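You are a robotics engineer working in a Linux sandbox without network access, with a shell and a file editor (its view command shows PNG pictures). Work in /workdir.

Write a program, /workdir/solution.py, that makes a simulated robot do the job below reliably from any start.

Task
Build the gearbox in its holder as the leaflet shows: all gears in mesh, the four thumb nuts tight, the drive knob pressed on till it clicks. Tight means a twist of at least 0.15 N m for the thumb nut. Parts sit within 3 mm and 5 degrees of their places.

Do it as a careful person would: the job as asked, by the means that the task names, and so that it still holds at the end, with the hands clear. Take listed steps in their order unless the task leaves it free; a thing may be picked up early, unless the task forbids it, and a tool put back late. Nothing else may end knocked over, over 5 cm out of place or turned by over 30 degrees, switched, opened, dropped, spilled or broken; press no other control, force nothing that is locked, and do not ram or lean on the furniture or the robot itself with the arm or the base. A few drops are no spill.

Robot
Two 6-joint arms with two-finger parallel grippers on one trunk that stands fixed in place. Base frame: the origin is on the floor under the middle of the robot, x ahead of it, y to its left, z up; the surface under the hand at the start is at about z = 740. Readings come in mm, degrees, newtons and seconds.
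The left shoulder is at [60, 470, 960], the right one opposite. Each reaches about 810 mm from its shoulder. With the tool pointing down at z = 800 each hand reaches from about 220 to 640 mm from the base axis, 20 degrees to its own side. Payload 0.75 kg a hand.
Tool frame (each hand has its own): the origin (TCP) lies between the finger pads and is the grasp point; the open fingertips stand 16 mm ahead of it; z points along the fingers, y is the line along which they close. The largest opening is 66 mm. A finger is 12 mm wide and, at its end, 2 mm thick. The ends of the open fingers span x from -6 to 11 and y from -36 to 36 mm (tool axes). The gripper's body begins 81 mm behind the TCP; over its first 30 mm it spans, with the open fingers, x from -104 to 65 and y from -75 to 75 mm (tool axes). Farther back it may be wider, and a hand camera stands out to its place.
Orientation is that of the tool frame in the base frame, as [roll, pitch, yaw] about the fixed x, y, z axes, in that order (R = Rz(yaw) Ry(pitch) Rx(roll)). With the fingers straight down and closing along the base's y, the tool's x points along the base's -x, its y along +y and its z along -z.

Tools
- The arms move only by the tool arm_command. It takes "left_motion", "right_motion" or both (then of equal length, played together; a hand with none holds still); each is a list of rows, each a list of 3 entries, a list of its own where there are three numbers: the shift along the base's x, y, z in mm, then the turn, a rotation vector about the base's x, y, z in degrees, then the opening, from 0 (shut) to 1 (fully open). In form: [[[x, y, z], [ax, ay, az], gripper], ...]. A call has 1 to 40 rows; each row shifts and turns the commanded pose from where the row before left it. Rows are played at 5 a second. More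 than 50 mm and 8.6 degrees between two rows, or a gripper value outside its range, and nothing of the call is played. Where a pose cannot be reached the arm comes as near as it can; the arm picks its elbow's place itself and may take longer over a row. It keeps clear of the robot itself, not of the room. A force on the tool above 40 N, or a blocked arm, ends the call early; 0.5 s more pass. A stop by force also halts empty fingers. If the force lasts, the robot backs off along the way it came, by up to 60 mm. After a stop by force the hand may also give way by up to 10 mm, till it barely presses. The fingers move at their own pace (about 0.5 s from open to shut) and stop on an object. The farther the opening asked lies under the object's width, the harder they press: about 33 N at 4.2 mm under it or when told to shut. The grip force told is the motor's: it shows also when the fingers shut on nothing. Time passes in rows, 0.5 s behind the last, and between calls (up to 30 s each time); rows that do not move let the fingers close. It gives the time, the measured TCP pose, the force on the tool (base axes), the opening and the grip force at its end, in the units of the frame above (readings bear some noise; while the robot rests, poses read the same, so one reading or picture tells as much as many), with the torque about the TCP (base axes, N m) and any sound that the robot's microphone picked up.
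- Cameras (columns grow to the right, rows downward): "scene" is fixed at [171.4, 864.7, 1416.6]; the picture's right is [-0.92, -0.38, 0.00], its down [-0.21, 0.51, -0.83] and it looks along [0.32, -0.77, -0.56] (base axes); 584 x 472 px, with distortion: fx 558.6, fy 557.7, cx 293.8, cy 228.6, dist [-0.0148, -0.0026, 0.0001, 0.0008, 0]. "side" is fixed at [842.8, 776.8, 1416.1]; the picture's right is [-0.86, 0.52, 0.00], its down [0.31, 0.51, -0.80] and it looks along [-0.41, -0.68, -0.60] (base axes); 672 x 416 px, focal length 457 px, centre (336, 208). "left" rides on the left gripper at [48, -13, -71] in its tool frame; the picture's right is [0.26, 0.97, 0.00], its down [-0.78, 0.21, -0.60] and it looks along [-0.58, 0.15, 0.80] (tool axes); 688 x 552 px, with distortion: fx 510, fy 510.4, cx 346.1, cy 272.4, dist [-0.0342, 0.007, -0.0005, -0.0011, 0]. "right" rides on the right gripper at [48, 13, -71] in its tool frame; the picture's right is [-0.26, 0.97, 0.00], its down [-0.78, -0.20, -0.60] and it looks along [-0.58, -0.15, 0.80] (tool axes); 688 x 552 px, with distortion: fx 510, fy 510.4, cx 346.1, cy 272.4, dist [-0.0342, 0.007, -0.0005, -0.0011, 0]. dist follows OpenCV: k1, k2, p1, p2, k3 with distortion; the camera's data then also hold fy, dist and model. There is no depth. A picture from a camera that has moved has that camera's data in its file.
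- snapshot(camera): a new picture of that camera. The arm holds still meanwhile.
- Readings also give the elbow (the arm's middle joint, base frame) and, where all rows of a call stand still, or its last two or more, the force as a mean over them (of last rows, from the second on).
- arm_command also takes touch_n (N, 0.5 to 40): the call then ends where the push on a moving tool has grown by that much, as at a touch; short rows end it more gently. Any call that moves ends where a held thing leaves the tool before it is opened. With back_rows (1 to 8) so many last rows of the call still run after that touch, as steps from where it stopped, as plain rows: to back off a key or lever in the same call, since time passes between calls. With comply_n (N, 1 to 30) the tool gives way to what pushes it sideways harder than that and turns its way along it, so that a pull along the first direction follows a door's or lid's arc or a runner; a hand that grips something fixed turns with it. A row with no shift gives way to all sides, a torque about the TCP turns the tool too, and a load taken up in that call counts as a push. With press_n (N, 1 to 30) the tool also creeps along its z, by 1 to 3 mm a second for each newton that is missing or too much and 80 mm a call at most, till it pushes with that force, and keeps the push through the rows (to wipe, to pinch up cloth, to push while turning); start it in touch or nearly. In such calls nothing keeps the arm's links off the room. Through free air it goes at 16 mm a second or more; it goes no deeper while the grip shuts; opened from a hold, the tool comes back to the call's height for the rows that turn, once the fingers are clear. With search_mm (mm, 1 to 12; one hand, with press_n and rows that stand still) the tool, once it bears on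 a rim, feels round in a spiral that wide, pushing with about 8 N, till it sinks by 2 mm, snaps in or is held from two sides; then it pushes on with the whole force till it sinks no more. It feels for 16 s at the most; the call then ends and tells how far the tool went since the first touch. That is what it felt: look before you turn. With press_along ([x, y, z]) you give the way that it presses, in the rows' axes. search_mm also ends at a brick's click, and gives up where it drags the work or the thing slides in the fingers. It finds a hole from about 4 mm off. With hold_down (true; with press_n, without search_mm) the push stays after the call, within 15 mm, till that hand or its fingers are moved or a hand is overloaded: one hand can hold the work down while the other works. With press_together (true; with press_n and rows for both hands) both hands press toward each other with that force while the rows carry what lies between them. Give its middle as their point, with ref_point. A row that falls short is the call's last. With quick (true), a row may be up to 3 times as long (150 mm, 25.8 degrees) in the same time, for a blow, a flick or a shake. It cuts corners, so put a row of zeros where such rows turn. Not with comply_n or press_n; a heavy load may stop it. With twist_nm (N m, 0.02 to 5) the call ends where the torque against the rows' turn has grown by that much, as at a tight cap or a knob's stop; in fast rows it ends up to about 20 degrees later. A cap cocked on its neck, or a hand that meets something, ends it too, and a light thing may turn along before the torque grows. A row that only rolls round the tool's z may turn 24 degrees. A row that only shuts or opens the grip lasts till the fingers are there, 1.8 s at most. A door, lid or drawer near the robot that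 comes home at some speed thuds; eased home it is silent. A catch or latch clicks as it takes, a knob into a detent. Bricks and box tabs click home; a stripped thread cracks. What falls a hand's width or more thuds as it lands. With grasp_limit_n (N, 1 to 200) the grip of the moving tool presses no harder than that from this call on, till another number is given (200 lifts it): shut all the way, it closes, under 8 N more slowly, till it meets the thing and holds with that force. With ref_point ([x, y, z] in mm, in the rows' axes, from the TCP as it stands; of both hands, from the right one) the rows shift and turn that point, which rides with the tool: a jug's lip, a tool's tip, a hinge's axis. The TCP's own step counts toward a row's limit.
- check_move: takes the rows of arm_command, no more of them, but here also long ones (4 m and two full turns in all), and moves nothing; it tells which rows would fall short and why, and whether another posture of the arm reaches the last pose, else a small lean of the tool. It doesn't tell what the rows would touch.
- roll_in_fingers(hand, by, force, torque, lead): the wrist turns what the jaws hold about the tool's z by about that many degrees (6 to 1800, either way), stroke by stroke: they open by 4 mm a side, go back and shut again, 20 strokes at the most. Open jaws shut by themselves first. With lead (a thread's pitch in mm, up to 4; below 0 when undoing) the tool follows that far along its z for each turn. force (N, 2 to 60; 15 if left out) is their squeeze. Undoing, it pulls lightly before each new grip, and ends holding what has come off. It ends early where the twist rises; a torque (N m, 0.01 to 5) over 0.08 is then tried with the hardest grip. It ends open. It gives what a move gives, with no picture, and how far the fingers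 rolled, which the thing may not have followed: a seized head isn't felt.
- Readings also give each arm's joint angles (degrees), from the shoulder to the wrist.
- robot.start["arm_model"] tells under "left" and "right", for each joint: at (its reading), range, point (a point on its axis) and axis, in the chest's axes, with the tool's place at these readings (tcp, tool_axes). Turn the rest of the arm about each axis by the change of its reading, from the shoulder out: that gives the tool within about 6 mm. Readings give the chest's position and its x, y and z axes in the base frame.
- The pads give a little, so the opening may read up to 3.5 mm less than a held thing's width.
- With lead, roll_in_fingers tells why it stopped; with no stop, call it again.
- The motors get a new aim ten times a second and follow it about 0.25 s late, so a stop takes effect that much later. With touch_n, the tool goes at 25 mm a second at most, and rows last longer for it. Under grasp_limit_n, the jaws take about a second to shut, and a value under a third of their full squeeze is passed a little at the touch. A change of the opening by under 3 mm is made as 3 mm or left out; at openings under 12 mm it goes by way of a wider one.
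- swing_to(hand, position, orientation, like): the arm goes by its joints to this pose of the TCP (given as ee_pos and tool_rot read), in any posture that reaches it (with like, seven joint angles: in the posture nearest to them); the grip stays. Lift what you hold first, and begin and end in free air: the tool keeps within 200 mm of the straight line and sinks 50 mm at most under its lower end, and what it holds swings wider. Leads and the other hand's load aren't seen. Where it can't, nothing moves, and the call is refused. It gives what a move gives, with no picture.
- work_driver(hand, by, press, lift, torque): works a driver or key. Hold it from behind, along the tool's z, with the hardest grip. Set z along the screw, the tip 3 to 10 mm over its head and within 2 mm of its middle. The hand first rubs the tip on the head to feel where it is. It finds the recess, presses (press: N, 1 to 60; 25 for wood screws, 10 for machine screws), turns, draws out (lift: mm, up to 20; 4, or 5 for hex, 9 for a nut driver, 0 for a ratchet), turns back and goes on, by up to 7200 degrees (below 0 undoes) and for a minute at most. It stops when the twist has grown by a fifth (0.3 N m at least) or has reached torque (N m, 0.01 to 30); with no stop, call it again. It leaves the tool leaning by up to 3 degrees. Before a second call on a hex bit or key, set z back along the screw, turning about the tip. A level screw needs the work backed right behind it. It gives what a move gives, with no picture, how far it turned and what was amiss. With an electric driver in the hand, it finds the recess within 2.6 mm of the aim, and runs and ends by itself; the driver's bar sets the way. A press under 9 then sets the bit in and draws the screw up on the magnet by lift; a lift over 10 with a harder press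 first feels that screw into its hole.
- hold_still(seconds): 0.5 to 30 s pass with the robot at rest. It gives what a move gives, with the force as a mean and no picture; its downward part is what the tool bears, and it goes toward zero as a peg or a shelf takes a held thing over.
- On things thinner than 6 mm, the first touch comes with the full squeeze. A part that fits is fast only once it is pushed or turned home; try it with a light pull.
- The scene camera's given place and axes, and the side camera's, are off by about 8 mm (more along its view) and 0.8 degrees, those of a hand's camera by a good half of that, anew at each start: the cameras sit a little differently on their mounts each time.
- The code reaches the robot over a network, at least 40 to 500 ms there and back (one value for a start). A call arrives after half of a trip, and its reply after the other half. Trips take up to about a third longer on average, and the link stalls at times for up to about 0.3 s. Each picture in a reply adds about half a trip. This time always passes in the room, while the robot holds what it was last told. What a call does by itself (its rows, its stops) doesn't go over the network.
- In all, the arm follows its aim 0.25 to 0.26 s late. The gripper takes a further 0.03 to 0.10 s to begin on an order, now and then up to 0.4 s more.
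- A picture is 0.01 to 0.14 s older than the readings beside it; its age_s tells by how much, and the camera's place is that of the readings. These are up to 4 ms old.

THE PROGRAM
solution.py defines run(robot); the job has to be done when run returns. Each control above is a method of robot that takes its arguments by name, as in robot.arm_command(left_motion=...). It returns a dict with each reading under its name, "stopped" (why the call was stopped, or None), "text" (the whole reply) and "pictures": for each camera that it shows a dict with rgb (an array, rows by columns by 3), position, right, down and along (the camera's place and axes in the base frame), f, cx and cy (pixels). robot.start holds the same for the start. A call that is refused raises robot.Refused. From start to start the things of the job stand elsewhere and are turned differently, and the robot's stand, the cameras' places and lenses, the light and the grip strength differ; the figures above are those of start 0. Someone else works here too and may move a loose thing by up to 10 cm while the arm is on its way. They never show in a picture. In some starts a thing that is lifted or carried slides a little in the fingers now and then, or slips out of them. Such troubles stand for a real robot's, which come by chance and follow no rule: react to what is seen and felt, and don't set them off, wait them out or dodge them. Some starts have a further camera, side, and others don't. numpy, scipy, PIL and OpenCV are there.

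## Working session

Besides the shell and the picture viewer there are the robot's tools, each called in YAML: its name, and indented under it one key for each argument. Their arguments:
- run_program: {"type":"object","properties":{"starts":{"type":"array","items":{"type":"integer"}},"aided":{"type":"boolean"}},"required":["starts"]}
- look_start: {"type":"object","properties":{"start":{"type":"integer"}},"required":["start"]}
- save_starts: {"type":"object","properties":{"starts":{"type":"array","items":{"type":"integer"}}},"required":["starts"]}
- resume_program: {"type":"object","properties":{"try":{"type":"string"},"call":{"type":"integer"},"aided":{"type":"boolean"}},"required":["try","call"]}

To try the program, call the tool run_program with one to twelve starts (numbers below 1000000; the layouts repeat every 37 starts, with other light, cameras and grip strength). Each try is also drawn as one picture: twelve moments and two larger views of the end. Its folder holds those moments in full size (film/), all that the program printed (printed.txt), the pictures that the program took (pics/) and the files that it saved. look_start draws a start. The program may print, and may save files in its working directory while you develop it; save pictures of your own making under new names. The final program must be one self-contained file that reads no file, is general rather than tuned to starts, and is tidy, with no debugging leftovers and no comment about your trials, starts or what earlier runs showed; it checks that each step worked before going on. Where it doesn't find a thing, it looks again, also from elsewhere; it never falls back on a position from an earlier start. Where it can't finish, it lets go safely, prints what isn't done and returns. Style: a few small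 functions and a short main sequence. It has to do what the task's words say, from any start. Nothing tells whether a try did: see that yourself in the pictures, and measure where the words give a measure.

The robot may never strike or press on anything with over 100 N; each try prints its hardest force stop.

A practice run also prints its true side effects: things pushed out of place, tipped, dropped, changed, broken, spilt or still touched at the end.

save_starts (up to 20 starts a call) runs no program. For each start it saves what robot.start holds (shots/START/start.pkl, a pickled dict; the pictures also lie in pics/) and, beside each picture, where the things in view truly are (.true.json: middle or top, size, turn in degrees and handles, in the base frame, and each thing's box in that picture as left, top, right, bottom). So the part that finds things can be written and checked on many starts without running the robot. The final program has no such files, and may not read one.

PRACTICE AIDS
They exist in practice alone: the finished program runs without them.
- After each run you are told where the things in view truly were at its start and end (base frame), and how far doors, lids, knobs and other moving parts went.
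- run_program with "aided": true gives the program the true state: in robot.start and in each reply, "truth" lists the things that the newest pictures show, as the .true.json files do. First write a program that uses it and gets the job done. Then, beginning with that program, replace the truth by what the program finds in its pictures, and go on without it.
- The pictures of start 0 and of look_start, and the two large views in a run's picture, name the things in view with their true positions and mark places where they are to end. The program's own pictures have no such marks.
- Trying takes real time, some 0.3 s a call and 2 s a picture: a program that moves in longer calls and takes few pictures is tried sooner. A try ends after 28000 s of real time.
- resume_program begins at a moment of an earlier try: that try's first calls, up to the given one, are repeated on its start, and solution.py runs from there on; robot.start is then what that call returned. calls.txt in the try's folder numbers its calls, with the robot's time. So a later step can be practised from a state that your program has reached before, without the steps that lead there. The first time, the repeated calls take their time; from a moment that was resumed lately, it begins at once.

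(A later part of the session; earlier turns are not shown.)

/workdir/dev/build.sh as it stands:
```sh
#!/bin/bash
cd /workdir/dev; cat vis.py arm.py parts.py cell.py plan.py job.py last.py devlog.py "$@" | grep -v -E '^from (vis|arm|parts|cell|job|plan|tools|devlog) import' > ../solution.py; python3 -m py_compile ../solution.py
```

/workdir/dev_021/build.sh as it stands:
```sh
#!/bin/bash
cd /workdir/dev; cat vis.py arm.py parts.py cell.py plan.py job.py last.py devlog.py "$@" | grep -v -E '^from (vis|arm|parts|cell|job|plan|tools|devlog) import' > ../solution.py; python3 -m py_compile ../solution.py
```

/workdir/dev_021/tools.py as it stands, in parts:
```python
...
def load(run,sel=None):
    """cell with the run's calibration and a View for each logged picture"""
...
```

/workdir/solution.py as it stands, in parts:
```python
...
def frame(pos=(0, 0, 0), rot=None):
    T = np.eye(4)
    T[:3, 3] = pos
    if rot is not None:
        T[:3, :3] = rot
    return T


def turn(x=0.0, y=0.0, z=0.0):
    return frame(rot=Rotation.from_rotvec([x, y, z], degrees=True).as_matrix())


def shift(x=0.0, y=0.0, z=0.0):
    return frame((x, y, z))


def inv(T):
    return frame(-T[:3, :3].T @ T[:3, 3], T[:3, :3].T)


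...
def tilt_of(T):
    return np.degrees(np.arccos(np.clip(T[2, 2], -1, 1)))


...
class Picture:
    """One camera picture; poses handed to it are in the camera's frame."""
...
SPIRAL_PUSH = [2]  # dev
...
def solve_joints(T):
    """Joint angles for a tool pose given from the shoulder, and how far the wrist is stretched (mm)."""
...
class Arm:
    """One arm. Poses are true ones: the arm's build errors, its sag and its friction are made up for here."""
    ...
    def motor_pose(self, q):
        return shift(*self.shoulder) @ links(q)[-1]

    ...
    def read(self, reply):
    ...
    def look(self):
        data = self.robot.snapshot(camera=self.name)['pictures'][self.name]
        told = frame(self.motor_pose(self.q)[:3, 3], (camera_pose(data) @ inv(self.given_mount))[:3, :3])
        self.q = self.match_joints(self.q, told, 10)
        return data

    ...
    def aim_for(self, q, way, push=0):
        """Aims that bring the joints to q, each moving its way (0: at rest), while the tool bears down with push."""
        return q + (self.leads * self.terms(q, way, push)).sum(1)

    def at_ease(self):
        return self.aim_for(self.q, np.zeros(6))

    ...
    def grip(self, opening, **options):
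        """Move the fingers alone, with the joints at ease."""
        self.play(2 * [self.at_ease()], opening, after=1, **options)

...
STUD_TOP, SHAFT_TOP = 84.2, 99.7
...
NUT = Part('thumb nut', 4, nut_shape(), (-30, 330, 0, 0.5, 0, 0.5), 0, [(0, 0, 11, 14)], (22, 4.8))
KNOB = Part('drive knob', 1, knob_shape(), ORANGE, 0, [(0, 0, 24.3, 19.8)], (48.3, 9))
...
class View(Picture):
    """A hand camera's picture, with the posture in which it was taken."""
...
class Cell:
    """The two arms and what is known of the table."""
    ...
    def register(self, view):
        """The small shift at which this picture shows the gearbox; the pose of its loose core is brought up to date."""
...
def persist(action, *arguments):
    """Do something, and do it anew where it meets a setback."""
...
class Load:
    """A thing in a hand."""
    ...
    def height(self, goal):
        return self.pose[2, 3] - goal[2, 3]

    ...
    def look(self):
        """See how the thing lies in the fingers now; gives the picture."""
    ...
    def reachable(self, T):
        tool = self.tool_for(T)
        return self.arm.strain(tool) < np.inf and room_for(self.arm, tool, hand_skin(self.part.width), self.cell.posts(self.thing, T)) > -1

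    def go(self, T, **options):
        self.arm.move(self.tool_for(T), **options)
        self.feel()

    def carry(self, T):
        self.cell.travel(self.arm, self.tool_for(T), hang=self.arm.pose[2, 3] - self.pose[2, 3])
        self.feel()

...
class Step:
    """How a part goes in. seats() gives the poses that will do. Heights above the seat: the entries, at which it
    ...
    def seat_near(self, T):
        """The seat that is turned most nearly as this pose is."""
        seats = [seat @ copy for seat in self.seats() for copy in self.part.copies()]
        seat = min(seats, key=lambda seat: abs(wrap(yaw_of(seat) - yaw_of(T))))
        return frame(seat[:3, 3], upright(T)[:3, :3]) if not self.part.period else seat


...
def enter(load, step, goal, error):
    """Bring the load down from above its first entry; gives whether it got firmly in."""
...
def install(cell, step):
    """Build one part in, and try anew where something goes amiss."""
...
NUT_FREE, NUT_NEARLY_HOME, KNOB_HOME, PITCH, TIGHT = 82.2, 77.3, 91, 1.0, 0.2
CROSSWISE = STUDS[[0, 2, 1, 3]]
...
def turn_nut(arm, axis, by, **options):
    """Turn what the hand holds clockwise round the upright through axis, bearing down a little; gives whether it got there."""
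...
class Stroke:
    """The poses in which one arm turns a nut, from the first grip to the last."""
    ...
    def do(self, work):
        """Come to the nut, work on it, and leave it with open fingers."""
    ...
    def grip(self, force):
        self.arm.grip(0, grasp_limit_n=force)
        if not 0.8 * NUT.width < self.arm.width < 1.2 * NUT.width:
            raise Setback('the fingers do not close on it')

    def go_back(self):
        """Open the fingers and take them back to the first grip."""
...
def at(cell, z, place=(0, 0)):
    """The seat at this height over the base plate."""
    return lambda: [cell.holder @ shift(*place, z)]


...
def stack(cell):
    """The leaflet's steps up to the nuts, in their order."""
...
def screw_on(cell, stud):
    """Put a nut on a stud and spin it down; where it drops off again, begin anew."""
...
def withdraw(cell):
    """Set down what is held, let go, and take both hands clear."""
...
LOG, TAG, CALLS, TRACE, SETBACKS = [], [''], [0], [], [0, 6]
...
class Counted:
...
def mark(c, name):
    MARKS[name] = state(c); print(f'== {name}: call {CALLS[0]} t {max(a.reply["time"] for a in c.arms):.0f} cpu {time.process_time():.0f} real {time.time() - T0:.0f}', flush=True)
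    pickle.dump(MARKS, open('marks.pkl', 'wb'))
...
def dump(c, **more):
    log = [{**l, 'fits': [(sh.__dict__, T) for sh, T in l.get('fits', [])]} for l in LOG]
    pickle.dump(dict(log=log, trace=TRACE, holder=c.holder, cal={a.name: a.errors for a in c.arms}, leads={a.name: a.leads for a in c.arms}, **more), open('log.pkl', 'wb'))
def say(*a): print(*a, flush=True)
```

```bash
cd /workdir/dev; cat last.py devlog.py; cat exp16.py; cat mock.py; cat tools.py
```

```text
from job import *

NUT_FREE, NUT_NEARLY_HOME, KNOB_HOME, PITCH, TIGHT = 82.2, 77.3, 91, 1.0, 0.2
CROSSWISE = STUDS[[0, 2, 1, 3]]


def row_angle(T):
    """How far a row may turn the hand round an upright axis: the more it leans, the less."""
    return min(20, 5 / max(np.hypot(*T[:2, 2]), 0.01))


def about(axis, angle):
    return shift(*axis) @ turn(z=angle) @ shift(*-axis)


def turn_nut(arm, axis, by, **options):
    """Turn what the hand holds clockwise round the upright through axis, bearing down a little; gives whether it got there."""
    start, n = arm.pose, int(by / row_angle(arm.pose)) + 1
    poses = [about(axis, -a) @ shift(z=-PITCH * a / 360) @ start for a in by * np.arange(1, n + 1) / n]
    with suppress(Setback):
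        arm.play(arm.aims_along(poses, push=3)[0], quick=True, **options)
    say('  turned %d' % by, twist(inv(poses[-1]) @ arm.pose), 'z %.1f' % (apply(arm.pose, PAD)[2] - PLATE), 'w', arm.width, arm.reply[arm.name + '_grip_force'], arm.reply[arm.name + '_contact_force'], arm.moment, 'felt %.2f' % twist_felt(arm), 't', arm.reply['time'])  # dev
    return not arm.reply['stopped'] and np.linalg.norm(apply(arm.pose, PAD) - apply(poses[-1], PAD)) < 4


def twist_felt(arm):
    """The twist (N m) against a clockwise turn, less what the wrist's own friction adds at this lean."""
    return arm.moment[2] - 0.03 - 0.15 * (1 - arm.pose[2, 2] ** 2)


def start_thread(load):
    """Give a nut that sits on the tip of its stud a first turn, and let go."""
    arm, axis = load.arm, load.pose[:3, 3]
    hand, posts = hand_skin(NUT.width, NUT.width + 7), load.cell.posts(load.thing, load.pose)
    room = next((a for a in range(10, 240, 10) if rate(arm, about(axis, -a) @ arm.pose, hand, posts) < -20), 240)
    turn_nut(arm, axis, max(room - 10, 20))
    load.let_go()


class Stroke:
    """The poses in which one arm turns a nut, from the first grip to the last."""

    def __init__(self, cell, nut, stud):
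        self.cell, self.nut, self.axis = cell, nut, apply(cell.holder, (*stud, 0))
        hand, posts = hand_skin(NUT.width, NUT.width + 14), cell.posts(nut, nut.pose)
        ways = [(*best_stroke(arm, [shift(*self.axis + (0, 0, NUT_NEARLY_HOME)) @ copy @ NUT.grips(lean)[0] for copy in NUT.copies()],
                              hand, posts), lean, arm) for arm in cell.arms for lean in LEANS]
        merit, self.poses, lean, self.arm = max(ways, key=lambda way: way[0] + len(way[1]) / 3 - way[2] / 12)
        if merit == -np.inf:
            raise Unfinished('no hand can turn a thumb nut')
        self.angle = 10 * len(self.poses) - 10
        say('  strokes', self.arm.name, 'merit %.1f' % merit, lean, self.angle)  # dev

    @property
    def level(self):
        return self.nut.pose[2, 3] - PLATE

    @property
    def first(self):
        return shift(z=self.level - NUT_NEARLY_HOME) @ self.poses[0]

    def do(self, work):
        """Come to the nut, work on it, and leave it with open fingers."""
        self.cell.use(self.arm)
        self.cell.travel(self.arm, shift(z=24) @ self.first, opening=NUT.width + 14)
        try:
            self.arm.move(self.first, speed=6)
            self.look()
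            work(self)
        finally:
            self.arm.grip(NUT.width + 14)
            self.arm.move(shift(z=30) @ self.arm.pose, speed=10, settle=False)

    def look(self):
        """See how far down the nut is."""
        guesses = [shift(*self.axis[:2], self.nut.pose[2, 3] + z) for z in (0, 3, -3)]
        T = see(self.cell, View(self.arm), self.nut, guesses, 12, SEATED)
        if T is None:
            raise Setback('it is not on its stud')
        self.nut.pose = shift(*self.axis[:2], T[2, 3])
        say('  nut at %.2f' % self.level, twist(inv(self.first) @ self.arm.pose))  # dev

    def grip(self, force):
        self.arm.grip(0, grasp_limit_n=force)
        if not 0.8 * NUT.width < self.arm.width < 1.2 * NUT.width:
            raise Setback('the fingers do not close on it')

    def go_back(self):
        """Open the fingers and take them back to the first grip."""
        arm = self.arm
        arm.grip(NUT.width + 14)
        arm.anchor()
        back = wrap(heading_of(self.first) - heading_of(arm.pose) - 150) + 150
        angles = np.linspace(-back, 0, int(abs(back) / (1.2 * row_angle(arm.pose))) + 2)[1:]
        aims = arm.aims_along([about(self.axis, a) @ self.first for a in angles])[0]
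        arm.play(aims + aims[-1:], quick=True)
        if np.linalg.norm(apply(arm.pose, PAD) - apply(self.first, PAD)) > 3.5:
            arm.move(self.first, speed=5)


def run_down(stroke):
    """Spin a nut down till it is just short of the cover."""
    idle = 0
    while stroke.level > NUT_NEARLY_HOME + 0.15:
        before, turned, smooth = stroke.level, 0, True
        while smooth and turned < 500 and stroke.level > NUT_NEARLY_HOME + 0.1:
            by = min(stroke.angle, 360 * (stroke.level - NUT_NEARLY_HOME) / PITCH)
            stroke.grip(15)
            smooth, turned = turn_nut(stroke.arm, stroke.axis, by, twist_nm=0.2), turned + by
            stroke.nut.pose[2, 3] -= PITCH * by / 360 * smooth
            stroke.go_back()
        stroke.look()
        idle = idle + 1 if before - stroke.level < 0.3 else 0
        if idle and stroke.level < NUT_NEARLY_HOME + 1:
            return
        if idle > 2:
            raise Setback('it does not run down its thread')


def tighten(stroke):
    """Turn a nut on in short steps till the wrist has twice felt that it is tight."""
    tight, turned = 0, 0
    while turned < 1200:
        stroke.grip(200)
        for _ in range(stroke.angle // 20):
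            smooth, turned = turn_nut(stroke.arm, stroke.axis, 20), turned + 20
            tight += (twist_felt(stroke.arm) > TIGHT) + (twist_felt(stroke.arm) > 1.6 * TIGHT)
            if tight >= 2 or not smooth:
                break
        stroke.go_back()
        if tight >= 2:
            stroke.look()
            if stroke.level < NUT_NEARLY_HOME + 0.3:
                return
            tight = 0
    raise Unfinished('a thumb nut does not get tight')


def has_clicked(arm):
    return any('snap' in sound or 'click' in sound for sound in arm.heard)


def press_home(load):
    """Push the knob down its shaft, harder and harder, till it clicks; then let go."""
    arm = load.arm
    for push in 3 * (10, 16, 21, 25, 29, 33, 0):
        if has_clicked(arm):
            return load.let_go()
        with suppress(Setback):
            if push:
                arm.sink(1.5, push=push)
            else:
                arm.grip(KNOB.width + 7)
                arm.move(load.tool_for(shift(*load.cell.core.pose[:2, 3], PLATE + KNOB_HOME + 1) @ turn(z=yaw_of(load.pose))), speed=5)
                arm.grip(0)
        say('  press', push, twist(inv(load.cell.holder) @ load.pose), arm.reply[arm.name + '_contact_force'], arm.width)  # dev
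    load.let_go()
    raise Unfinished('the drive knob does not click home')


def at(cell, z, place=(0, 0)):
    """The seat at this height over the base plate."""
    return lambda: [cell.holder @ shift(*place, z)]


def handy(seats):
    """Those seats of a carrier in which no pin stands on the far side, where a hand could hardly reach it."""
    return [seat for seat in seats if abs(wrap(yaw_of(seat) - 60, 120)) < 22]


def stack(cell):
    """The leaflet's steps up to the nuts, in their order."""
    planets = [Step(PLANET, lambda k=k: [planet_seat(cell, k)], [19.5], 7) for k in range(3)]
    return [Step(OUTPUT, lambda: handy(cell.holder @ shift(z=-8.6) @ turn(z=a) for a in range(0, 120, 15)), [8.6], 3.5, 1),
            Step(RING, at(cell, 0), [STUD_TOP], STUD_TOP - 6), *planets,
            Step(MIDDLE, lambda: handy(sun_seats(cell, 1)), [11.1], 5),
            Step(RING, at(cell, 30), [STUD_TOP - 30], STUD_TOP - 36), *planets,
            Step(SUN, lambda: sun_seats(cell, 0), [12.1], 6),
            Step(COVER, at(cell, 60), [SHAFT_TOP - 60, STUD_TOP - 60], 18),
            Step(BEARING, at(cell, 79), [SHAFT_TOP - 79], 8, 5)]


def screw_on(cell, stud):
    """Put a nut on a stud and spin it down; where it drops off again, begin anew."""
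    step = Step(NUT, at(cell, NUT_FREE, stud), [STUD_TOP - NUT_FREE], 1.3, -0.8, start_thread)
    nut = install(cell, step)
    for _ in range(4):
        stroke = Stroke(cell, nut, stud)
        try:
            stroke.do(run_down)
            return stroke
        except Setback as trouble:
            print(f'{NUT.name}: {trouble}')
            if not persist(is_seated, cell, stroke.arm, nut, step):
                nut = install(cell, step)
    raise Unfinished('a thumb nut does not run down its thread')


def fasten(cell):
    """Spin all four nuts down, tighten them crosswise, and go over them once more."""
    nuts = [screw_on(cell, stud).nut for stud in CROSSWISE]
    mark(cell, 'down')  # dev
    for nut, stud in 2 * list(zip(nuts, CROSSWISE))[::-1]:
        persist(Stroke(cell, nut, stud).do, tighten)
        mark(cell, 'tight %d %d' % tuple(np.sign(stud)))  # dev


def withdraw(cell):
    """Set down what is held, let go, and take both hands clear."""
    with suppress(Setback):
        persist(put_away, cell)
    for arm in cell.arms:
        with suppress(Setback):
            if arm.name == cell.busy:
                arm.grip(min(arm.width + 7, 66))
                persist(cell.park, arm)


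def run(robot):
    robot = Counted(robot)  # dev
    cell = Cell(robot)
    try:
        persist(survey, cell)
        for step in stack(cell):
            install(cell, step)
        fasten(cell)
        install(cell, Step(KNOB, at(cell, KNOB_HOME), [SHAFT_TOP - KNOB_HOME], 4.5, 0.5, press_home))
        print('The gearbox is built.')
    except (Unfinished, Setback) as trouble:
        print(f'Not done: {trouble}.')
    finally:  # dev
        dump(cell)  # dev
    withdraw(cell)
    say('== end', SETBACKS[0], 'setbacks;', [k for k in MARKS if 'setb' not in k][-1])  # dev
import pickle, time, os
LOG, TAG, CALLS, TRACE, SETBACKS = [], [''], [0], [], [0, 6]
_look = Arm.look
def _logged(self):
    d = _look(self)
    LOG.append(dict(tag=TAG[0], cam=self.name, pic={**d, 'rgb': cv2.imencode('.jpg', np.ascontiguousarray(d['rgb']), [1, 97, cv2.IMWRITE_JPEG_SAMPLING_FACTOR, cv2.IMWRITE_JPEG_SAMPLING_FACTOR_444])[1]}, q=self.q.copy(), width=self.width, time=self.reply.get('time'), call=CALLS[0]))
    print(f'  [pic {len(LOG) - 1} call {CALLS[0]} t {self.reply["time"]:.0f}]')
    return d
Arm.look = _logged
np.set_printoptions(suppress=True, precision=2, linewidth=170)
class Counted:
    def __init__(self, robot): self._r = robot
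    def __getattr__(self, k):
        v = getattr(self._r, k)
        if k in ('start', 'Refused'): return v
        def call(*a, **kw):
            CALLS[0] += 1
            r = v(*a, **kw)
            if k != 'snapshot':
                TRACE.append((CALLS[0], k, kw, {a: b for a, b in r.items() if a not in ('pictures', 'truth', 'text')}))
                odd = [l for l in r['text'].split('\n') if not l.startswith(('time', 'left', 'right', 'chest'))]
                if odd: print('  !!', CALLS[0], odd, [a for a in r if not a.startswith(('time', 'left', 'right', 'chest', 'text', 'stopped'))])
            return r
        return call
def budget(c):
    SETBACKS[0] += 1; mark(c, 'setback %d' % SETBACKS[0])
    if SETBACKS[0] > SETBACKS[1]: raise Unfinished('dev budget')
def state(c):
    return pickle.dumps(dict(holder=c.holder, stand=c.stand, busy=c.busy, things=[(t.part.name, t.pose, t.built) for t in c.things], calls=CALLS[0],
        arms=[{k: v for k, v in a.__dict__.items() if k != 'robot'} for a in c.arms], load=c.load and (c.load.arm.name, c.things.index(c.load.thing), c.load.held)))
MARKS = {}
def mark(c, name):
    MARKS[name] = state(c); print(f'== {name}: call {CALLS[0]} t {max(a.reply["time"] for a in c.arms):.0f} cpu {time.process_time():.0f} real {time.time() - T0:.0f}', flush=True)
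    pickle.dump(MARKS, open('marks.pkl', 'wb'))
T0 = time.time()
def restore(robot, run, name):
    s = pickle.loads(pickle.load(open(f'/workdir/runs/{run}/marks.pkl', 'rb'))[name])
    c = Cell.__new__(Cell); c.holder, c.stand, c.sightings, c.things, c.arms = s['holder'], s['stand'], [], [], []
    c.busy, c.casing, c.core, c.load = s.get('busy'), plate_shape(), None, None
    for n, T, b in s['things']: c.things.append(Thing(next(p for p in PARTS if p.name == n), T))
    for t, (n, T, b) in sorted(zip(c.things, s['things']), key=lambda p: p[0].pose[2, 3] + 3 * (p[0].part in (SUN, MIDDLE))):
        if b:
            t.built = True
            take_in(c, t, c.holder @ shift(z=30 * round((T[2, 3] - PLATE) / 30)) if t.part in (RING, COVER) else T)
    for d in s['arms']:
        a = Arm.__new__(Arm); a.__dict__.update(d); a.robot = robot; c.arms.append(a)
        a.heard = []
        if 'leads' not in d:
            a.leads, a.doubts = LEADS.copy(), np.array([np.diag(spread ** 2) for spread in LEAD_SPREAD])
            a.read(robot.start if robot and a.name + '_ee_pos' in robot.start else a.reply); a.anchored = False
    for a in c.arms:
        if not hasattr(a, 'command'): a.command, a.anchored = a.motor_pose(a.at_ease()), False
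    if s.get('load'): c.load = Load(c, c.arms[s['load'][0] == 'right'], c.things[s['load'][1]], s['load'][2])
    CALLS[0] = s['calls']
    return c
def dump(c, **more):
    log = [{**l, 'fits': [(sh.__dict__, T) for sh, T in l.get('fits', [])]} for l in LOG]
    pickle.dump(dict(log=log, trace=TRACE, holder=c.holder, cal={a.name: a.errors for a in c.arms}, leads={a.name: a.leads for a in c.arms}, **more), open('log.pkl', 'wb'))
def say(*a): print(*a, flush=True)
def turn_nut(arm, axis, by, down):
    start = arm.pose
    poses = [shift(*axis) @ turn(z=-by * t) @ shift(*-axis) @ shift(z=-down * (0.5 + t / 2)) @ start for t in np.linspace(0, 1, int(by / 7.5) + 2)[1:]]
    aims = arm.aims_along(poses)[0]
    arm.play(aims + aims[-1:])
    tz = arm.moment @ arm.pose[:3, 2] / arm.pose[2, 2]
    say('  turned %d' % by, twist(inv(poses[-1]) @ arm.pose), 'z %.1f' % (apply(arm.pose, PAD)[2] - PLATE), 'w', arm.width, arm.reply[arm.name + '_grip_force'], arm.reply[arm.name + '_contact_force'], arm.moment, 'tz %.2f' % tz, 't', arm.reply['time'])
    return tz

def start_thread(load):
    arm, centre = load.arm, load.pose[:3, 3]
    hand, posts = hand_skin(22, 29), load.cell.posts(load.thing)
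    by = next((a - 10 for a in range(10, 231, 10) if rate(arm, shift(*centre) @ turn(z=-a) @ shift(*-centre) @ arm.pose, hand, posts) < -20), 230)
    say('  foot', load.pose[2, 3] - PLATE)
    turn_nut(arm, centre, by, 2)
    say('  foot', load.pose[2, 3] - PLATE)
    load.look()
    say('  foot', load.pose[2, 3] - PLATE)
    load.let_go()

def tighten(c, nut, S, rounds, force):
    hand, posts = hand_skin(22, 36), c.posts(nut)
    axis = S[:3, 3]
    (merit, poses), lean, arm = max(((best_stroke(arm, [shift(*axis[:2], PLATE + 78) @ copy @ NUT.grips(lean)[0] for copy in NUT.copies()], hand, posts), lean, arm) for arm in c.arms for lean in LEANS), key=lambda w: w[0][0] - w[1] / 12)
    say('  strokes', arm.name, merit, lean, len(poses)); c.use(arm)
    lift = lambda: shift(z=nut.pose[2, 3] - PLATE - 78)
    c.travel(arm, shift(z=20) @ lift() @ poses[0], opening=36); arm.move(lift() @ poses[0], speed=5)
    tight = 0
    for k in range(rounds):
        if k < 4 or k % 2 == 0 or tight:
            T = see(c, View(arm), nut, [nut.pose], 12, SEATED)
            if T is None: say('nut lost'); return
            nut.pose = upright(T); say('  nut at', twist(inv(S) @ T))
        if tight >= 2: break
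        say('  before', twist(inv(lift() @ poses[0]) @ arm.pose))
        arm.grip(0, grasp_limit_n=force + 8 * tight)
        tight += turn_nut(arm, axis, 10 * len(poses) - 10, 1) > 0.15
        arm.grip(36)
        aims = arm.aims_along([lift() @ T for T in poses[::-1][1:]])[0]
        arm.play(aims + aims[-1:])
    arm.move(shift(z=30) @ arm.pose, speed=10, settle=False)

def press_knob(load):
    arm = load.arm
    for push in (6, 12, 18, 24, 29):
        arm.sink(2, push=push); say('  press', push, twist(inv(load.cell.holder) @ load.pose), arm.reply[arm.name + '_contact_force'], arm.width)
    arm.play(2 * [arm.at_ease()]); say('  ease', twist(inv(load.cell.holder) @ load.pose), arm.push)
    load.look()
    load.let_go()

def run(robot):
    robot = Counted(robot); c = restore(robot, '017_start12', 'cover 1'); H = c.holder
    global TRIES; TRIES = 3
    try:
        c.register(c.watch(c.arms[c.busy == 'right'], apply(H, (0, 0, 90))))
        try: install(c, steps(c)[-1])
        except Unfinished as e: say(e)
        for k, rounds in ((1, 14), (3, 9)):
            try:
                S = H @ shift(*STUDS[k], 82)
                n = install(c, Step(NUT, lambda: [S], [2.3], 1.2, -1, start_thread))
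                tighten(c, n, S, rounds, 15); mark(c, 'tight %d' % k)
            except (Unfinished, Setback) as e: say(e)
        c.register(c.watch(c.arms[0], apply(H, (0, 0, 90))))
        install(c, Step(KNOB, lambda: [shift(*c.core.pose[:2, 3], PLATE + 87)], [12.7], 10.5, 0, press_knob))
    finally: dump(c)
import sys
exec(open('../solution.py').read())
import os; os.chdir('/tmp')
class Fake:
    class Refused(Exception): pass
    def __init__(s):
        s.start=pickle.load(open('/workdir/shots/0/start.pkl','rb')); s.r=dict(s.start); s.t=0; s.A={n:Arm(s,n) for n in('left','right')}
        s.cmd={n:a.command for n,a in s.A.items()}
    def follow(s,n):
        a=s.A[n]; aim=solve_joints(inv(shift(*a.shoulder))@s.cmd[n])[0]
        for _ in range(2):
            mid=aim-(a.aim_for(a.q,np.zeros(6))-a.q); band=a.aim_for(a.q,np.ones(6))-a.at_ease(); a.q=np.clip(a.q,mid-band,mid+band)
        T=a.motor_pose(a.q); q=a.q*a.signs
        s.r.update({n+'_ee_pos':T[:3,3].tolist(),n+'_tool_rot':Rotation.from_matrix(T[:3,:3]).as_euler('xyz',degrees=True).tolist(),n+'_joint angles':[q[0],q[1],0,*q[2:]]})
    def out(s): s.t+=.7; return {**s.r,'time':s.t,'stopped':None,'text':'time'}
    def swing_to(s,hand,position,orientation,like):
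        s.cmd[hand]=frame(position,Rotation.from_euler('xyz',orientation,degrees=True).as_matrix()); s.follow(hand); return s.out()
    def arm_command(s,left_motion=None,right_motion=None,**o):
        n='left' if left_motion else 'right'; rows=left_motion or right_motion; assert len(rows)<=40
        for p,r,g in rows:
            assert np.linalg.norm(p)<=50*(1+2*o.get('quick',0)) and np.linalg.norm(r)<=8.6*(1+2*o.get('quick',0))
            s.cmd[n]=frame(s.cmd[n][:3,3]+np.round(p,1),(turn(*np.round(r,2))@s.cmd[n])[:3,:3]); s.follow(n); s.t+=.2; s.r[n+'_width']=max(g*66,40)
        return s.out()
    def snapshot(s,camera):
        a=s.A[camera]; C=a.motor_pose(a.q)@a.given_mount
        return {'pictures':{camera:{**s.start['pictures'][camera],'position':C[:3,3],'right':C[:3,0],'down':C[:3,1],'along':C[:3,2]}}}
Picture.fit=lambda s,shape,T,*a,**k:(T,.9,np.eye(6))
View.match=lambda s,shape,G,*a:(G[0],.9,1)
_r=restore
def restore(robot,run,name):
    c=_r(robot,run,name)
    for a in c.arms: a.read(robot.start); a.aim=a.at_ease(); a.anchored=False
    return c

_s=Arm.sink
def sink(s,depth,toward=None,push=0,shake=0):
    if push: s.heard.append('snap'); return False
    return _s(s,depth,toward,push,shake)
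Arm.sink=sink
_t=turn_nut
def turn_nut(arm,axis,by,**o):
    f,ok=_t(arm,axis,by,**o); return (.4 if by==15 and np.random.rand()<.2 else f),True
def survey(c):
    d=restore(c.arms[0].robot,sys.argv[1],'survey'); c.__dict__.update(d.__dict__)
run(Fake())
from vis import *
import pickle
from scipy.optimize import least_squares
def campose(p):
    R=np.array([p['right'],p['down'],p['along']]).T
    U,_,V=np.linalg.svd(R); return frame(p['position'],U@V)
def toolpose(rd,h): return frame(rd[h+'_ee_pos'],Rotation.from_euler('xyz',rd[h+'_tool_rot'],degrees=True).as_matrix())
def draw(pic,items,scale=2,crop=True,pad=25,others=(),flip=True,gain=1.3):
    im=cv2.resize(np.clip(pic.rgb*float(gain),0,255).astype(np.uint8),None,fx=scale,fy=scale,interpolation=cv2.INTER_CUBIC); A=[]
    for k,(sh,T) in enumerate(items):
        _,P,uv,n=pic.outline(sh,T,[it for j,it in enumerate(items) if j!=k]+list(others))
        if not len(uv): continue
        off,st=pic.find_edges(uv,n,2); A.append(uv)
        for (u,v),o,s in zip(uv,off,st):
            cv2.circle(im,(int(((u+.5)*scale-.5)*16),int(((v+.5)*scale-.5)*16)),14,(0,255,0) if abs(o)<1 and s>2.5 else (255,0,255),-1,cv2.LINE_AA,4)
    if crop and A:
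        A=np.vstack(A); a=np.maximum(A.min(0)-pad,0)*scale; b=(A.max(0)+pad)*scale
        im=im[int(a[1]):int(b[1]),int(a[0]):int(b[0])]
    return np.ascontiguousarray(im[::-1,::-1] if flip else im)
def montage(ims,name,cols=3,cell=(520,420),labels=None):
    rows=(len(ims)+cols-1)//cols; W=np.zeros((rows*cell[1],cols*cell[0],3),np.uint8)
    for i,im in enumerate(ims):
        s=min(cell[0]/im.shape[1],cell[1]/im.shape[0]); im=cv2.resize(im,None,fx=s,fy=s,interpolation=cv2.INTER_AREA if s<1 else cv2.INTER_CUBIC)[:cell[1],:cell[0]].copy()
        if labels: cv2.putText(im,str(labels[i]),(3,16),0,.5,(255,255,255),1,cv2.LINE_AA)
        W[(i//cols)*cell[1]:(i//cols)*cell[1]+im.shape[0],(i%cols)*cell[0]:(i%cols)*cell[0]+im.shape[1]]=im
    cv2.imwrite('/workdir/pics/'+name+'.png',W[...,::-1])
def fitshape(make,par,free,views,reaches=(4,3,2,2),spread=(20,20,20,5,5,5),verbose=True):
    """views: list of [pic,T,others]; Gauss-Newton over shape parameters and poses"""
    par=dict(par)
    for reach in reaches:
        sh=make(**par); S=[make(**{**par,k:par[k]+.01}) for k in free]; n=len(free)
        H=np.eye(n)/4.; b=np.zeros(n); keep=[]
        for v in views:
            pic,T,oth=v
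            T,share,_=pic.fit(sh,T,spread,oth,(reach,)); v[1]=T
            idx,P,uv,nr=pic.outline(sh,T,oth)
            if len(idx)<12: continue
            off,st=pic.find_edges(uv,nr,reach); w=np.clip((st-1.5)/5,0,1)/(1+(off/(.25*reach+.1))**2)
            eye=inv(T)[:3,3]
            Js=np.array([((pic.project(apply(T,s.samples(eye)[0][idx]))-uv)*nr).sum(1)/.01 for s in S]).T
            Jp=np.array([((pic.project(apply(T@untwist(e*.01),P))-uv)*nr).sum(1)/.01 for e in np.eye(6)]).T
            A=Jp.T@(Jp*w[:,None])+np.diag(1/np.square(spread)); B=Jp.T@(Js*w[:,None]); r=Jp.T@(w*off)
            H+=Js.T@(Js*w[:,None])-B.T@np.linalg.solve(A,B); b+=Js.T@(w*off)-B.T@np.linalg.solve(A,r); keep.append((v,A,B,r,share))
        d=np.linalg.solve(H,b)
        for k,x in zip(free,d): par[k]+=x
        for v,A,B,r,_ in keep: v[1]=v[1]@untwist(np.linalg.solve(A,r-B@d))
    if verbose: print({k:f'{par[k]:.2f}±{s:.2f}' for k,s in zip(free,np.sqrt(np.diag(np.linalg.inv(H))))},'share',np.round([k[4] for k in keep],2) if len(keep)<16 else np.round(np.percentile([k[4] for k in keep],[0,25,50,100]),2))
    return par

def load(run,sel=None):
    """cell with the run's calibration and a View for each logged picture"""
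    import cell as C
    D=pickle.load(open(f'/workdir/runs/{run}/log.pkl','rb'))
    class Rb: start=pickle.load(open('/workdir/shots/0/start.pkl','rb'))
    c=C.Cell(Rb); c.holder=D['holder']; A={a.name:a for a in c.arms}
    for h,e in D['cal'].items(): A[h].set_errors(np.r_[e[0],e[1],np.zeros(5)] if len(e)==2 else e)
    if run in('011_start0','011_start21'):
        x=pickle.load(open('k5.pkl','rb'))[run[-1]=='1']; A['left'].set_errors(x[4:21]); A['right'].set_errors(x[22:39]); c.holder=shift(*x[:3])@turn(z=x[3])
    V=[]
    for i,l in enumerate(D['log']):
        if sel is not None and i not in sel: V.append(None); continue
        if l['pic']['rgb'].ndim<3: l['pic']['rgb']=cv2.imdecode(l['pic']['rgb'],1)
        a=A[l['cam']]; a.q=l['q']; a.width=l['width']; a.look=lambda l=l:l['pic']
        v=C.View(a); v.tag=l['tag']; v.log=l; V.append(v)
    return c,V,D
np.set_printoptions(suppress=True,precision=2,linewidth=170)
def show(v,gain=1.3): return np.clip(v.rgb[::-1,::-1]*gain,0,255).astype(np.uint8)

def shape_of(d):
    s=Shape(); s.__dict__.update(d); return s
def calls(run):
    """per call: hand, aims (true command, joints) of its rows, q before, q after, reply, options"""
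    import cell as C
    c,_,D=load(run,[]); A={a.name:a for a in c.arms}; cmd={}; out=[]; last={}
    for n,k,kw,r in D['trace']:
        if k=='swing_to':
            h=kw['hand']; cmd[h]=frame(kw['position'],Rotation.from_euler('xyz',kw['orientation'],degrees=True).as_matrix()); rows=[[[0,0,0],[0,0,0],0]]
        elif k=='arm_command': h='left' if 'left_motion' in kw else 'right'; rows=kw[h+'_motion']
        else: continue
        a=A[h]; aims=[]
        if h in cmd:
            for p,w,g in rows:
                cmd[h]=frame(cmd[h][:3,3]+np.round(p,1),(turn(*np.round(w,2))@cmd[h])[:3,:3]); aims.append(C.solve_joints(inv(shift(*a.shoulder))@cmd[h])[0])
        a.read(r)
        if aims: out.append(dict(n=n,hand=h,kind=k,aims=np.array(aims),q0=last.get(h,a.q),q=a.q,r=r,kw=kw,arm=a))
        last[h]=a.q
        if r['stopped']: cmd.pop(h,None)
    return out
```

```bash
cd /workdir/dev; cat > exp18.py <<'EOF'
def which(robot):
    for n in range(37):
        s = pickle.load(open(f'/workdir/shots/{n}/start.pkl', 'rb'))
        if np.allclose(s['left_ee_pos'] + s['right_ee_pos'], robot.start['left_ee_pos'] + robot.start['right_ee_pos'], atol=1): return n
    return 0

_insert, REPEAT, SPIRALS = insert, [0], [0]
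_wr = Load.wriggle
def _wriggle(self, goal, radius):
    SPIRALS[0] += 1
    return _wr(self, goal, radius)
Load.wriggle = _wriggle

def insert(load, step, goal):
    rng = np.random.default_rng(CALLS[0])
    above, low, goal = shift(z=step.entries[0] + 13), shift(z=step.floor), step.seat_near(goal)
    if REPEAT[0] and load.reachable(low @ goal) and load.reachable(above @ goal):
        load.carry(above @ goal)
    while REPEAT[0] and load.reachable(low @ goal) and load.reachable(above @ goal):
        REPEAT[0] -= 1
        SPIRAL_PUSH[0] = (1, 2, 4)[REPEAT[0] % 3]
        error = load.cell.register(load.look())
        goal = step.seat_near(goal)
        off, a, t0, SPIRALS[0] = rng.normal(0, 0.7, 2), rng.uniform(-6, 6), load.arm.reply['time'], 0
        ok = enter(load, step, goal @ turn(z=a), shift(*off) @ error)
        say('## trial', load.part.name, 'push', SPIRAL_PUSH[0], off, '%.0f' % a, 'OK' if ok else 'FAIL', 'spirals', SPIRALS[0], 'h %.1f' % load.height(goal), 'dt %.0f' % (load.arm.reply['time'] - t0), 'lean %.0f' % (180 - tilt_of(load.arm.pose)))
        load.go(shift(z=step.entries[0] + 13 - load.height(goal)) @ load.pose, speed=4)
    SPIRAL_PUSH[0] = 2
    return _insert(load, step, goal)

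def test_a(cell, n):
    steps = stack(cell)
    for step in steps[:4]: install(cell, step)
    REPEAT[0] = 6; install(cell, steps[4])
    if n in (1, 5, 6):
        REPEAT[0] = 12; install(cell, steps[10])
        install(cell, Step(KNOB, at(cell, KNOB_HOME - 30), [SHAFT_TOP - KNOB_HOME], 4.5, 0.5, press_home)) if False else None
    else:
        REPEAT[0] = 12; install(cell, steps[5])

def overdo(stroke):
    for _ in range(3):
        stroke.grip(200)
        for _ in range(stroke.angle // 40): turn_nut(stroke.arm, stroke.axis, 40)
        stroke.go_back()
    stroke.look()

def test_b(cell, n):
    steps = stack(cell)
    for k in (1, 6, 11): install(cell, steps[k])
    order = list(CROSSWISE) if n % 2 else list(CROSSWISE[::-1])
    nuts = [screw_on(cell, stud).nut for stud in order[:2]]
    for nut, stud in 2 * list(zip(nuts, order))[::-1]:
        persist(Stroke(cell, nut, stud).do, tighten)
        mark(cell, 'tight %d %d' % tuple(np.sign(stud)))
    if n in (3, 16, 28): Stroke(cell, nuts[0], order[0]).do(overdo)
    for stud in order[2:]:
        install(cell, Step(NUT, at(cell, NUT_FREE, stud), [STUD_TOP - NUT_FREE], 1.3, -0.8, start_thread))

def run(robot):
    n = which(robot); say('== variant', n)
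    robot = Counted(robot); cell = Cell(robot)
    try:
        persist(survey, cell)
        (test_b if n in (3, 16, 28, 31, 36, 18) else test_a)(cell, n)
    except (Unfinished, Setback) as trouble:
        print(f'Not done: {trouble}.')
    finally:
        dump(cell)
    withdraw(cell)
EOF
./build.sh exp18.py; cat > mock.py <<'EOF'
import sys
exec(open('../solution.py').read())
import os; os.chdir('/tmp')
class Fake:
    class Refused(Exception): pass
    def __init__(s):
        s.start=pickle.load(open('/workdir/shots/%s/start.pkl'%sys.argv[2],'rb')); s.r=dict(s.start); s.t=0; s.A={n:Arm(s,n) for n in('left','right')}
        s.cmd={n:a.command for n,a in s.A.items()}
    def follow(s,n):
        a=s.A[n]; aim=solve_joints(inv(shift(*a.shoulder))@s.cmd[n])[0]
        for _ in range(2):
            mid=aim-(a.aim_for(a.q,np.zeros(6))-a.q); band=a.aim_for(a.q,np.ones(6))-a.at_ease(); a.q=np.clip(a.q,mid-band,mid+band)
        T=a.motor_pose(a.q); q=a.q*a.signs
        s.r.update({n+'_ee_pos':T[:3,3].tolist(),n+'_tool_rot':Rotation.from_matrix(T[:3,:3]).as_euler('xyz',degrees=True).tolist(),n+'_joint angles':[q[0],q[1],0,*q[2:]]})
    def out(s): s.t+=.7; return {**s.r,'time':s.t,'stopped':None,'text':'time'}
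    def swing_to(s,hand,position,orientation,like):
        s.cmd[hand]=frame(position,Rotation.from_euler('xyz',orientation,degrees=True).as_matrix()); s.follow(hand); return s.out()
    def arm_command(s,left_motion=None,right_motion=None,**o):
        n='left' if left_motion else 'right'; rows=left_motion or right_motion; assert len(rows)<=40
        for p,r,g in rows:
            assert np.linalg.norm(p)<=50*(1+2*o.get('quick',0)) and np.linalg.norm(r)<=8.6*(1+2*o.get('quick',0))
            s.cmd[n]=frame(s.cmd[n][:3,3]+np.round(p,1),(turn(*np.round(r,2))@s.cmd[n])[:3,:3]); s.follow(n); s.t+=.2; s.r[n+'_width']=max(g*66,WIDTH[0])
        return s.out()
    def snapshot(s,camera):
        a=s.A[camera]; C=a.motor_pose(a.q)@a.given_mount
        return {'pictures':{camera:{**s.start['pictures'][camera],'position':C[:3,3],'right':C[:3,0],'down':C[:3,1],'along':C[:3,2]}}}
WIDTH=[22]
_take=take
def take(cell,arm,thing,goals):
    WIDTH[0]=thing.part.width; return _take(cell,arm,thing,goals)
Picture.fit=lambda s,shape,T,*a,**k:(T,.9,np.eye(6))
View.match=lambda s,shape,G,*a:(G[0],.9,1)
_r=restore
def restore(robot,run,name):
    c=_r(robot,run,name)
    for a in c.arms: a.read(robot.start); a.aim=a.at_ease(); a.anchored=False; a.side=1 if a.name=='left' else -1
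    return c
_s=Arm.sink
def sink(s,depth,toward=None,push=0):
    if push: s.heard.append('snap'); return False
    if np.random.rand()<.15: return False
    return _s(s,depth,toward,push)
Arm.sink=sink
twist_felt=lambda arm: .3*(np.random.rand()<.3)
def survey(c):
    d=restore(c.arms[0].robot,sys.argv[1],'survey'); c.__dict__.update(d.__dict__)
run(Fake())
EOF
ls /workdir/runs | tail -12; (time python3 mock.py 021_start3 3 > /tmp/m3.txt 2>&1) 2>&1 | grep real & (time python3 mock.py 021_start1 1 > /tmp/m1.txt 2>&1) 2>&1 | grep real; wait; grep -E '^(==|##|Not done|[a-z ]+: |missing|Trace|Trying)' /tmp/m3.txt /tmp/m1.txt | cut -c1-150; tail -5 /tmp/m3.txt /tmp/m1.txt
```

```text
018_start6
019_start12
020_start12
021_start1
021_start14
021_start2
021_start27
021_start3
021_start5
021_start6
021_start7
022_start0
real	0m12.733s
real	0m21.614s
/tmp/m3.txt:== variant 3
/tmp/m3.txt:== ring gear 1: call 159 t 121 cpu 13 real 12
/tmp/m3.txt:== ring gear 2: call 186 t 168 cpu 13 real 13
/tmp/m3.txt:== cover 1: call 213 t 216 cpu 14 real 13
/tmp/m3.txt:== thumb nut 1: call 234 t 254 cpu 15 real 15
/tmp/m3.txt:== thumb nut 2: call 326 t 423 cpu 18 real 17
/tmp/m3.txt:== tight -1 -1: call 412 t 575 cpu 19 real 18
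/tmp/m3.txt:== tight 1 1: call 430 t 596 cpu 19 real 19
/tmp/m3.txt:== tight -1 -1: call 464 t 637 cpu 19 real 19
/tmp/m3.txt:== tight 1 1: call 486 t 662 cpu 20 real 19
/tmp/m3.txt:== thumb nut 3: call 529 t 728 cpu 21 real 20
/tmp/m3.txt:== thumb nut 4: call 550 t 763 cpu 21 real 21
/tmp/m1.txt:== variant 1
/tmp/m1.txt:== output carrier 1: call 112 t 31 cpu 3 real 2
/tmp/m1.txt:== ring gear 1: call 145 t 89 cpu 4 real 4
/tmp/m1.txt:== planet gear 1: call 167 t 126 cpu 7 real 6
/tmp/m1.txt:== planet gear 2: call 189 t 160 cpu 9 real 8
/tmp/m1.txt:## trial planet gear push 4 [0.51 0.38] -5 OK spirals 0 h 1.6 dt 11 lean 25
/tmp/m1.txt:## trial planet gear push 2 [-0.02 -0.33] 6 OK spirals 2 h 1.1 dt 17 lean 25
/tmp/m1.txt:## trial planet gear push 1 [-0.04 -0.69] -2 OK spirals 0 h 1.5 dt 11 lean 25
/tmp/m1.txt:## trial planet gear push 4 [ 0.39 -1.13] 5 OK spirals 0 h 1.9 dt 10 lean 25
/tmp/m1.txt:## trial planet gear push 2 [-0.12  1.22] 4 OK spirals 1 h 1.5 dt 14 lean 25
/tmp/m1.txt:## trial planet gear push 1 [0.58 1.5 ] -2 OK spirals 0 h 1.7 dt 11 lean 25
/tmp/m1.txt:== planet gear 3: call 275 t 292 cpu 11 real 11
/tmp/m1.txt:## trial sun gear push 4 [-0.33  0.37] 6 OK spirals 2 h 1.6 dt 13 lean 8
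/tmp/m1.txt:## trial sun gear push 2 [-0.39 -0.56] 5 OK spirals 1 h 1.4 dt 20 lean 8
/tmp/m1.txt:## trial sun gear push 1 [1.18 0.12] 1 OK spirals 0 h 2.3 dt 6 lean 8
/tmp/m1.txt:## trial sun gear push 4 [1.77 0.23] 1 OK spirals 0 h 2.3 dt 6 lean 8
/tmp/m1.txt:## trial sun gear push 2 [-0.36 -1.  ] -1 OK spirals 1 h 1.7 dt 10 lean 8
/tmp/m1.txt:## trial sun gear push 1 [-0.67 -0.85] -5 OK spirals 0 h 2.2 dt 6 lean 8
/tmp/m1.txt:## trial sun gear push 4 [-0.1  0.7] -3 OK spirals 0 h 2.2 dt 6 lean 8
/tmp/m1.txt:## trial sun gear push 2 [ 1.77 -0.66] 4 OK spirals 0 h 2.2 dt 6 lean 8
/tmp/m1.txt:## trial sun gear push 1 [-0.59  0.05] 4 OK spirals 0 h 2.2 dt 6 lean 8
/tmp/m1.txt:## trial sun gear push 4 [-0.91 -0.95] -5 OK spirals 0 h 2.1 dt 6 lean 8
/tmp/m1.txt:## trial sun gear push 2 [-0.26 -0.38] -2 OK spirals 0 h 2.0 dt 6 lean 8
/tmp/m1.txt:## trial sun gear push 1 [-0.17 -0.48] -0 OK spirals 0 h 2.2 dt 6 lean 8
/tmp/m1.txt:== sun gear 1: call 382 t 453 cpu 12 real 12tail: option used in invalid context -- 5
```

```bash
cd /workdir/dev; sed -i 's/ if False else None//' exp18.py; ./build.sh exp18.py
```

```text
(no output)
```

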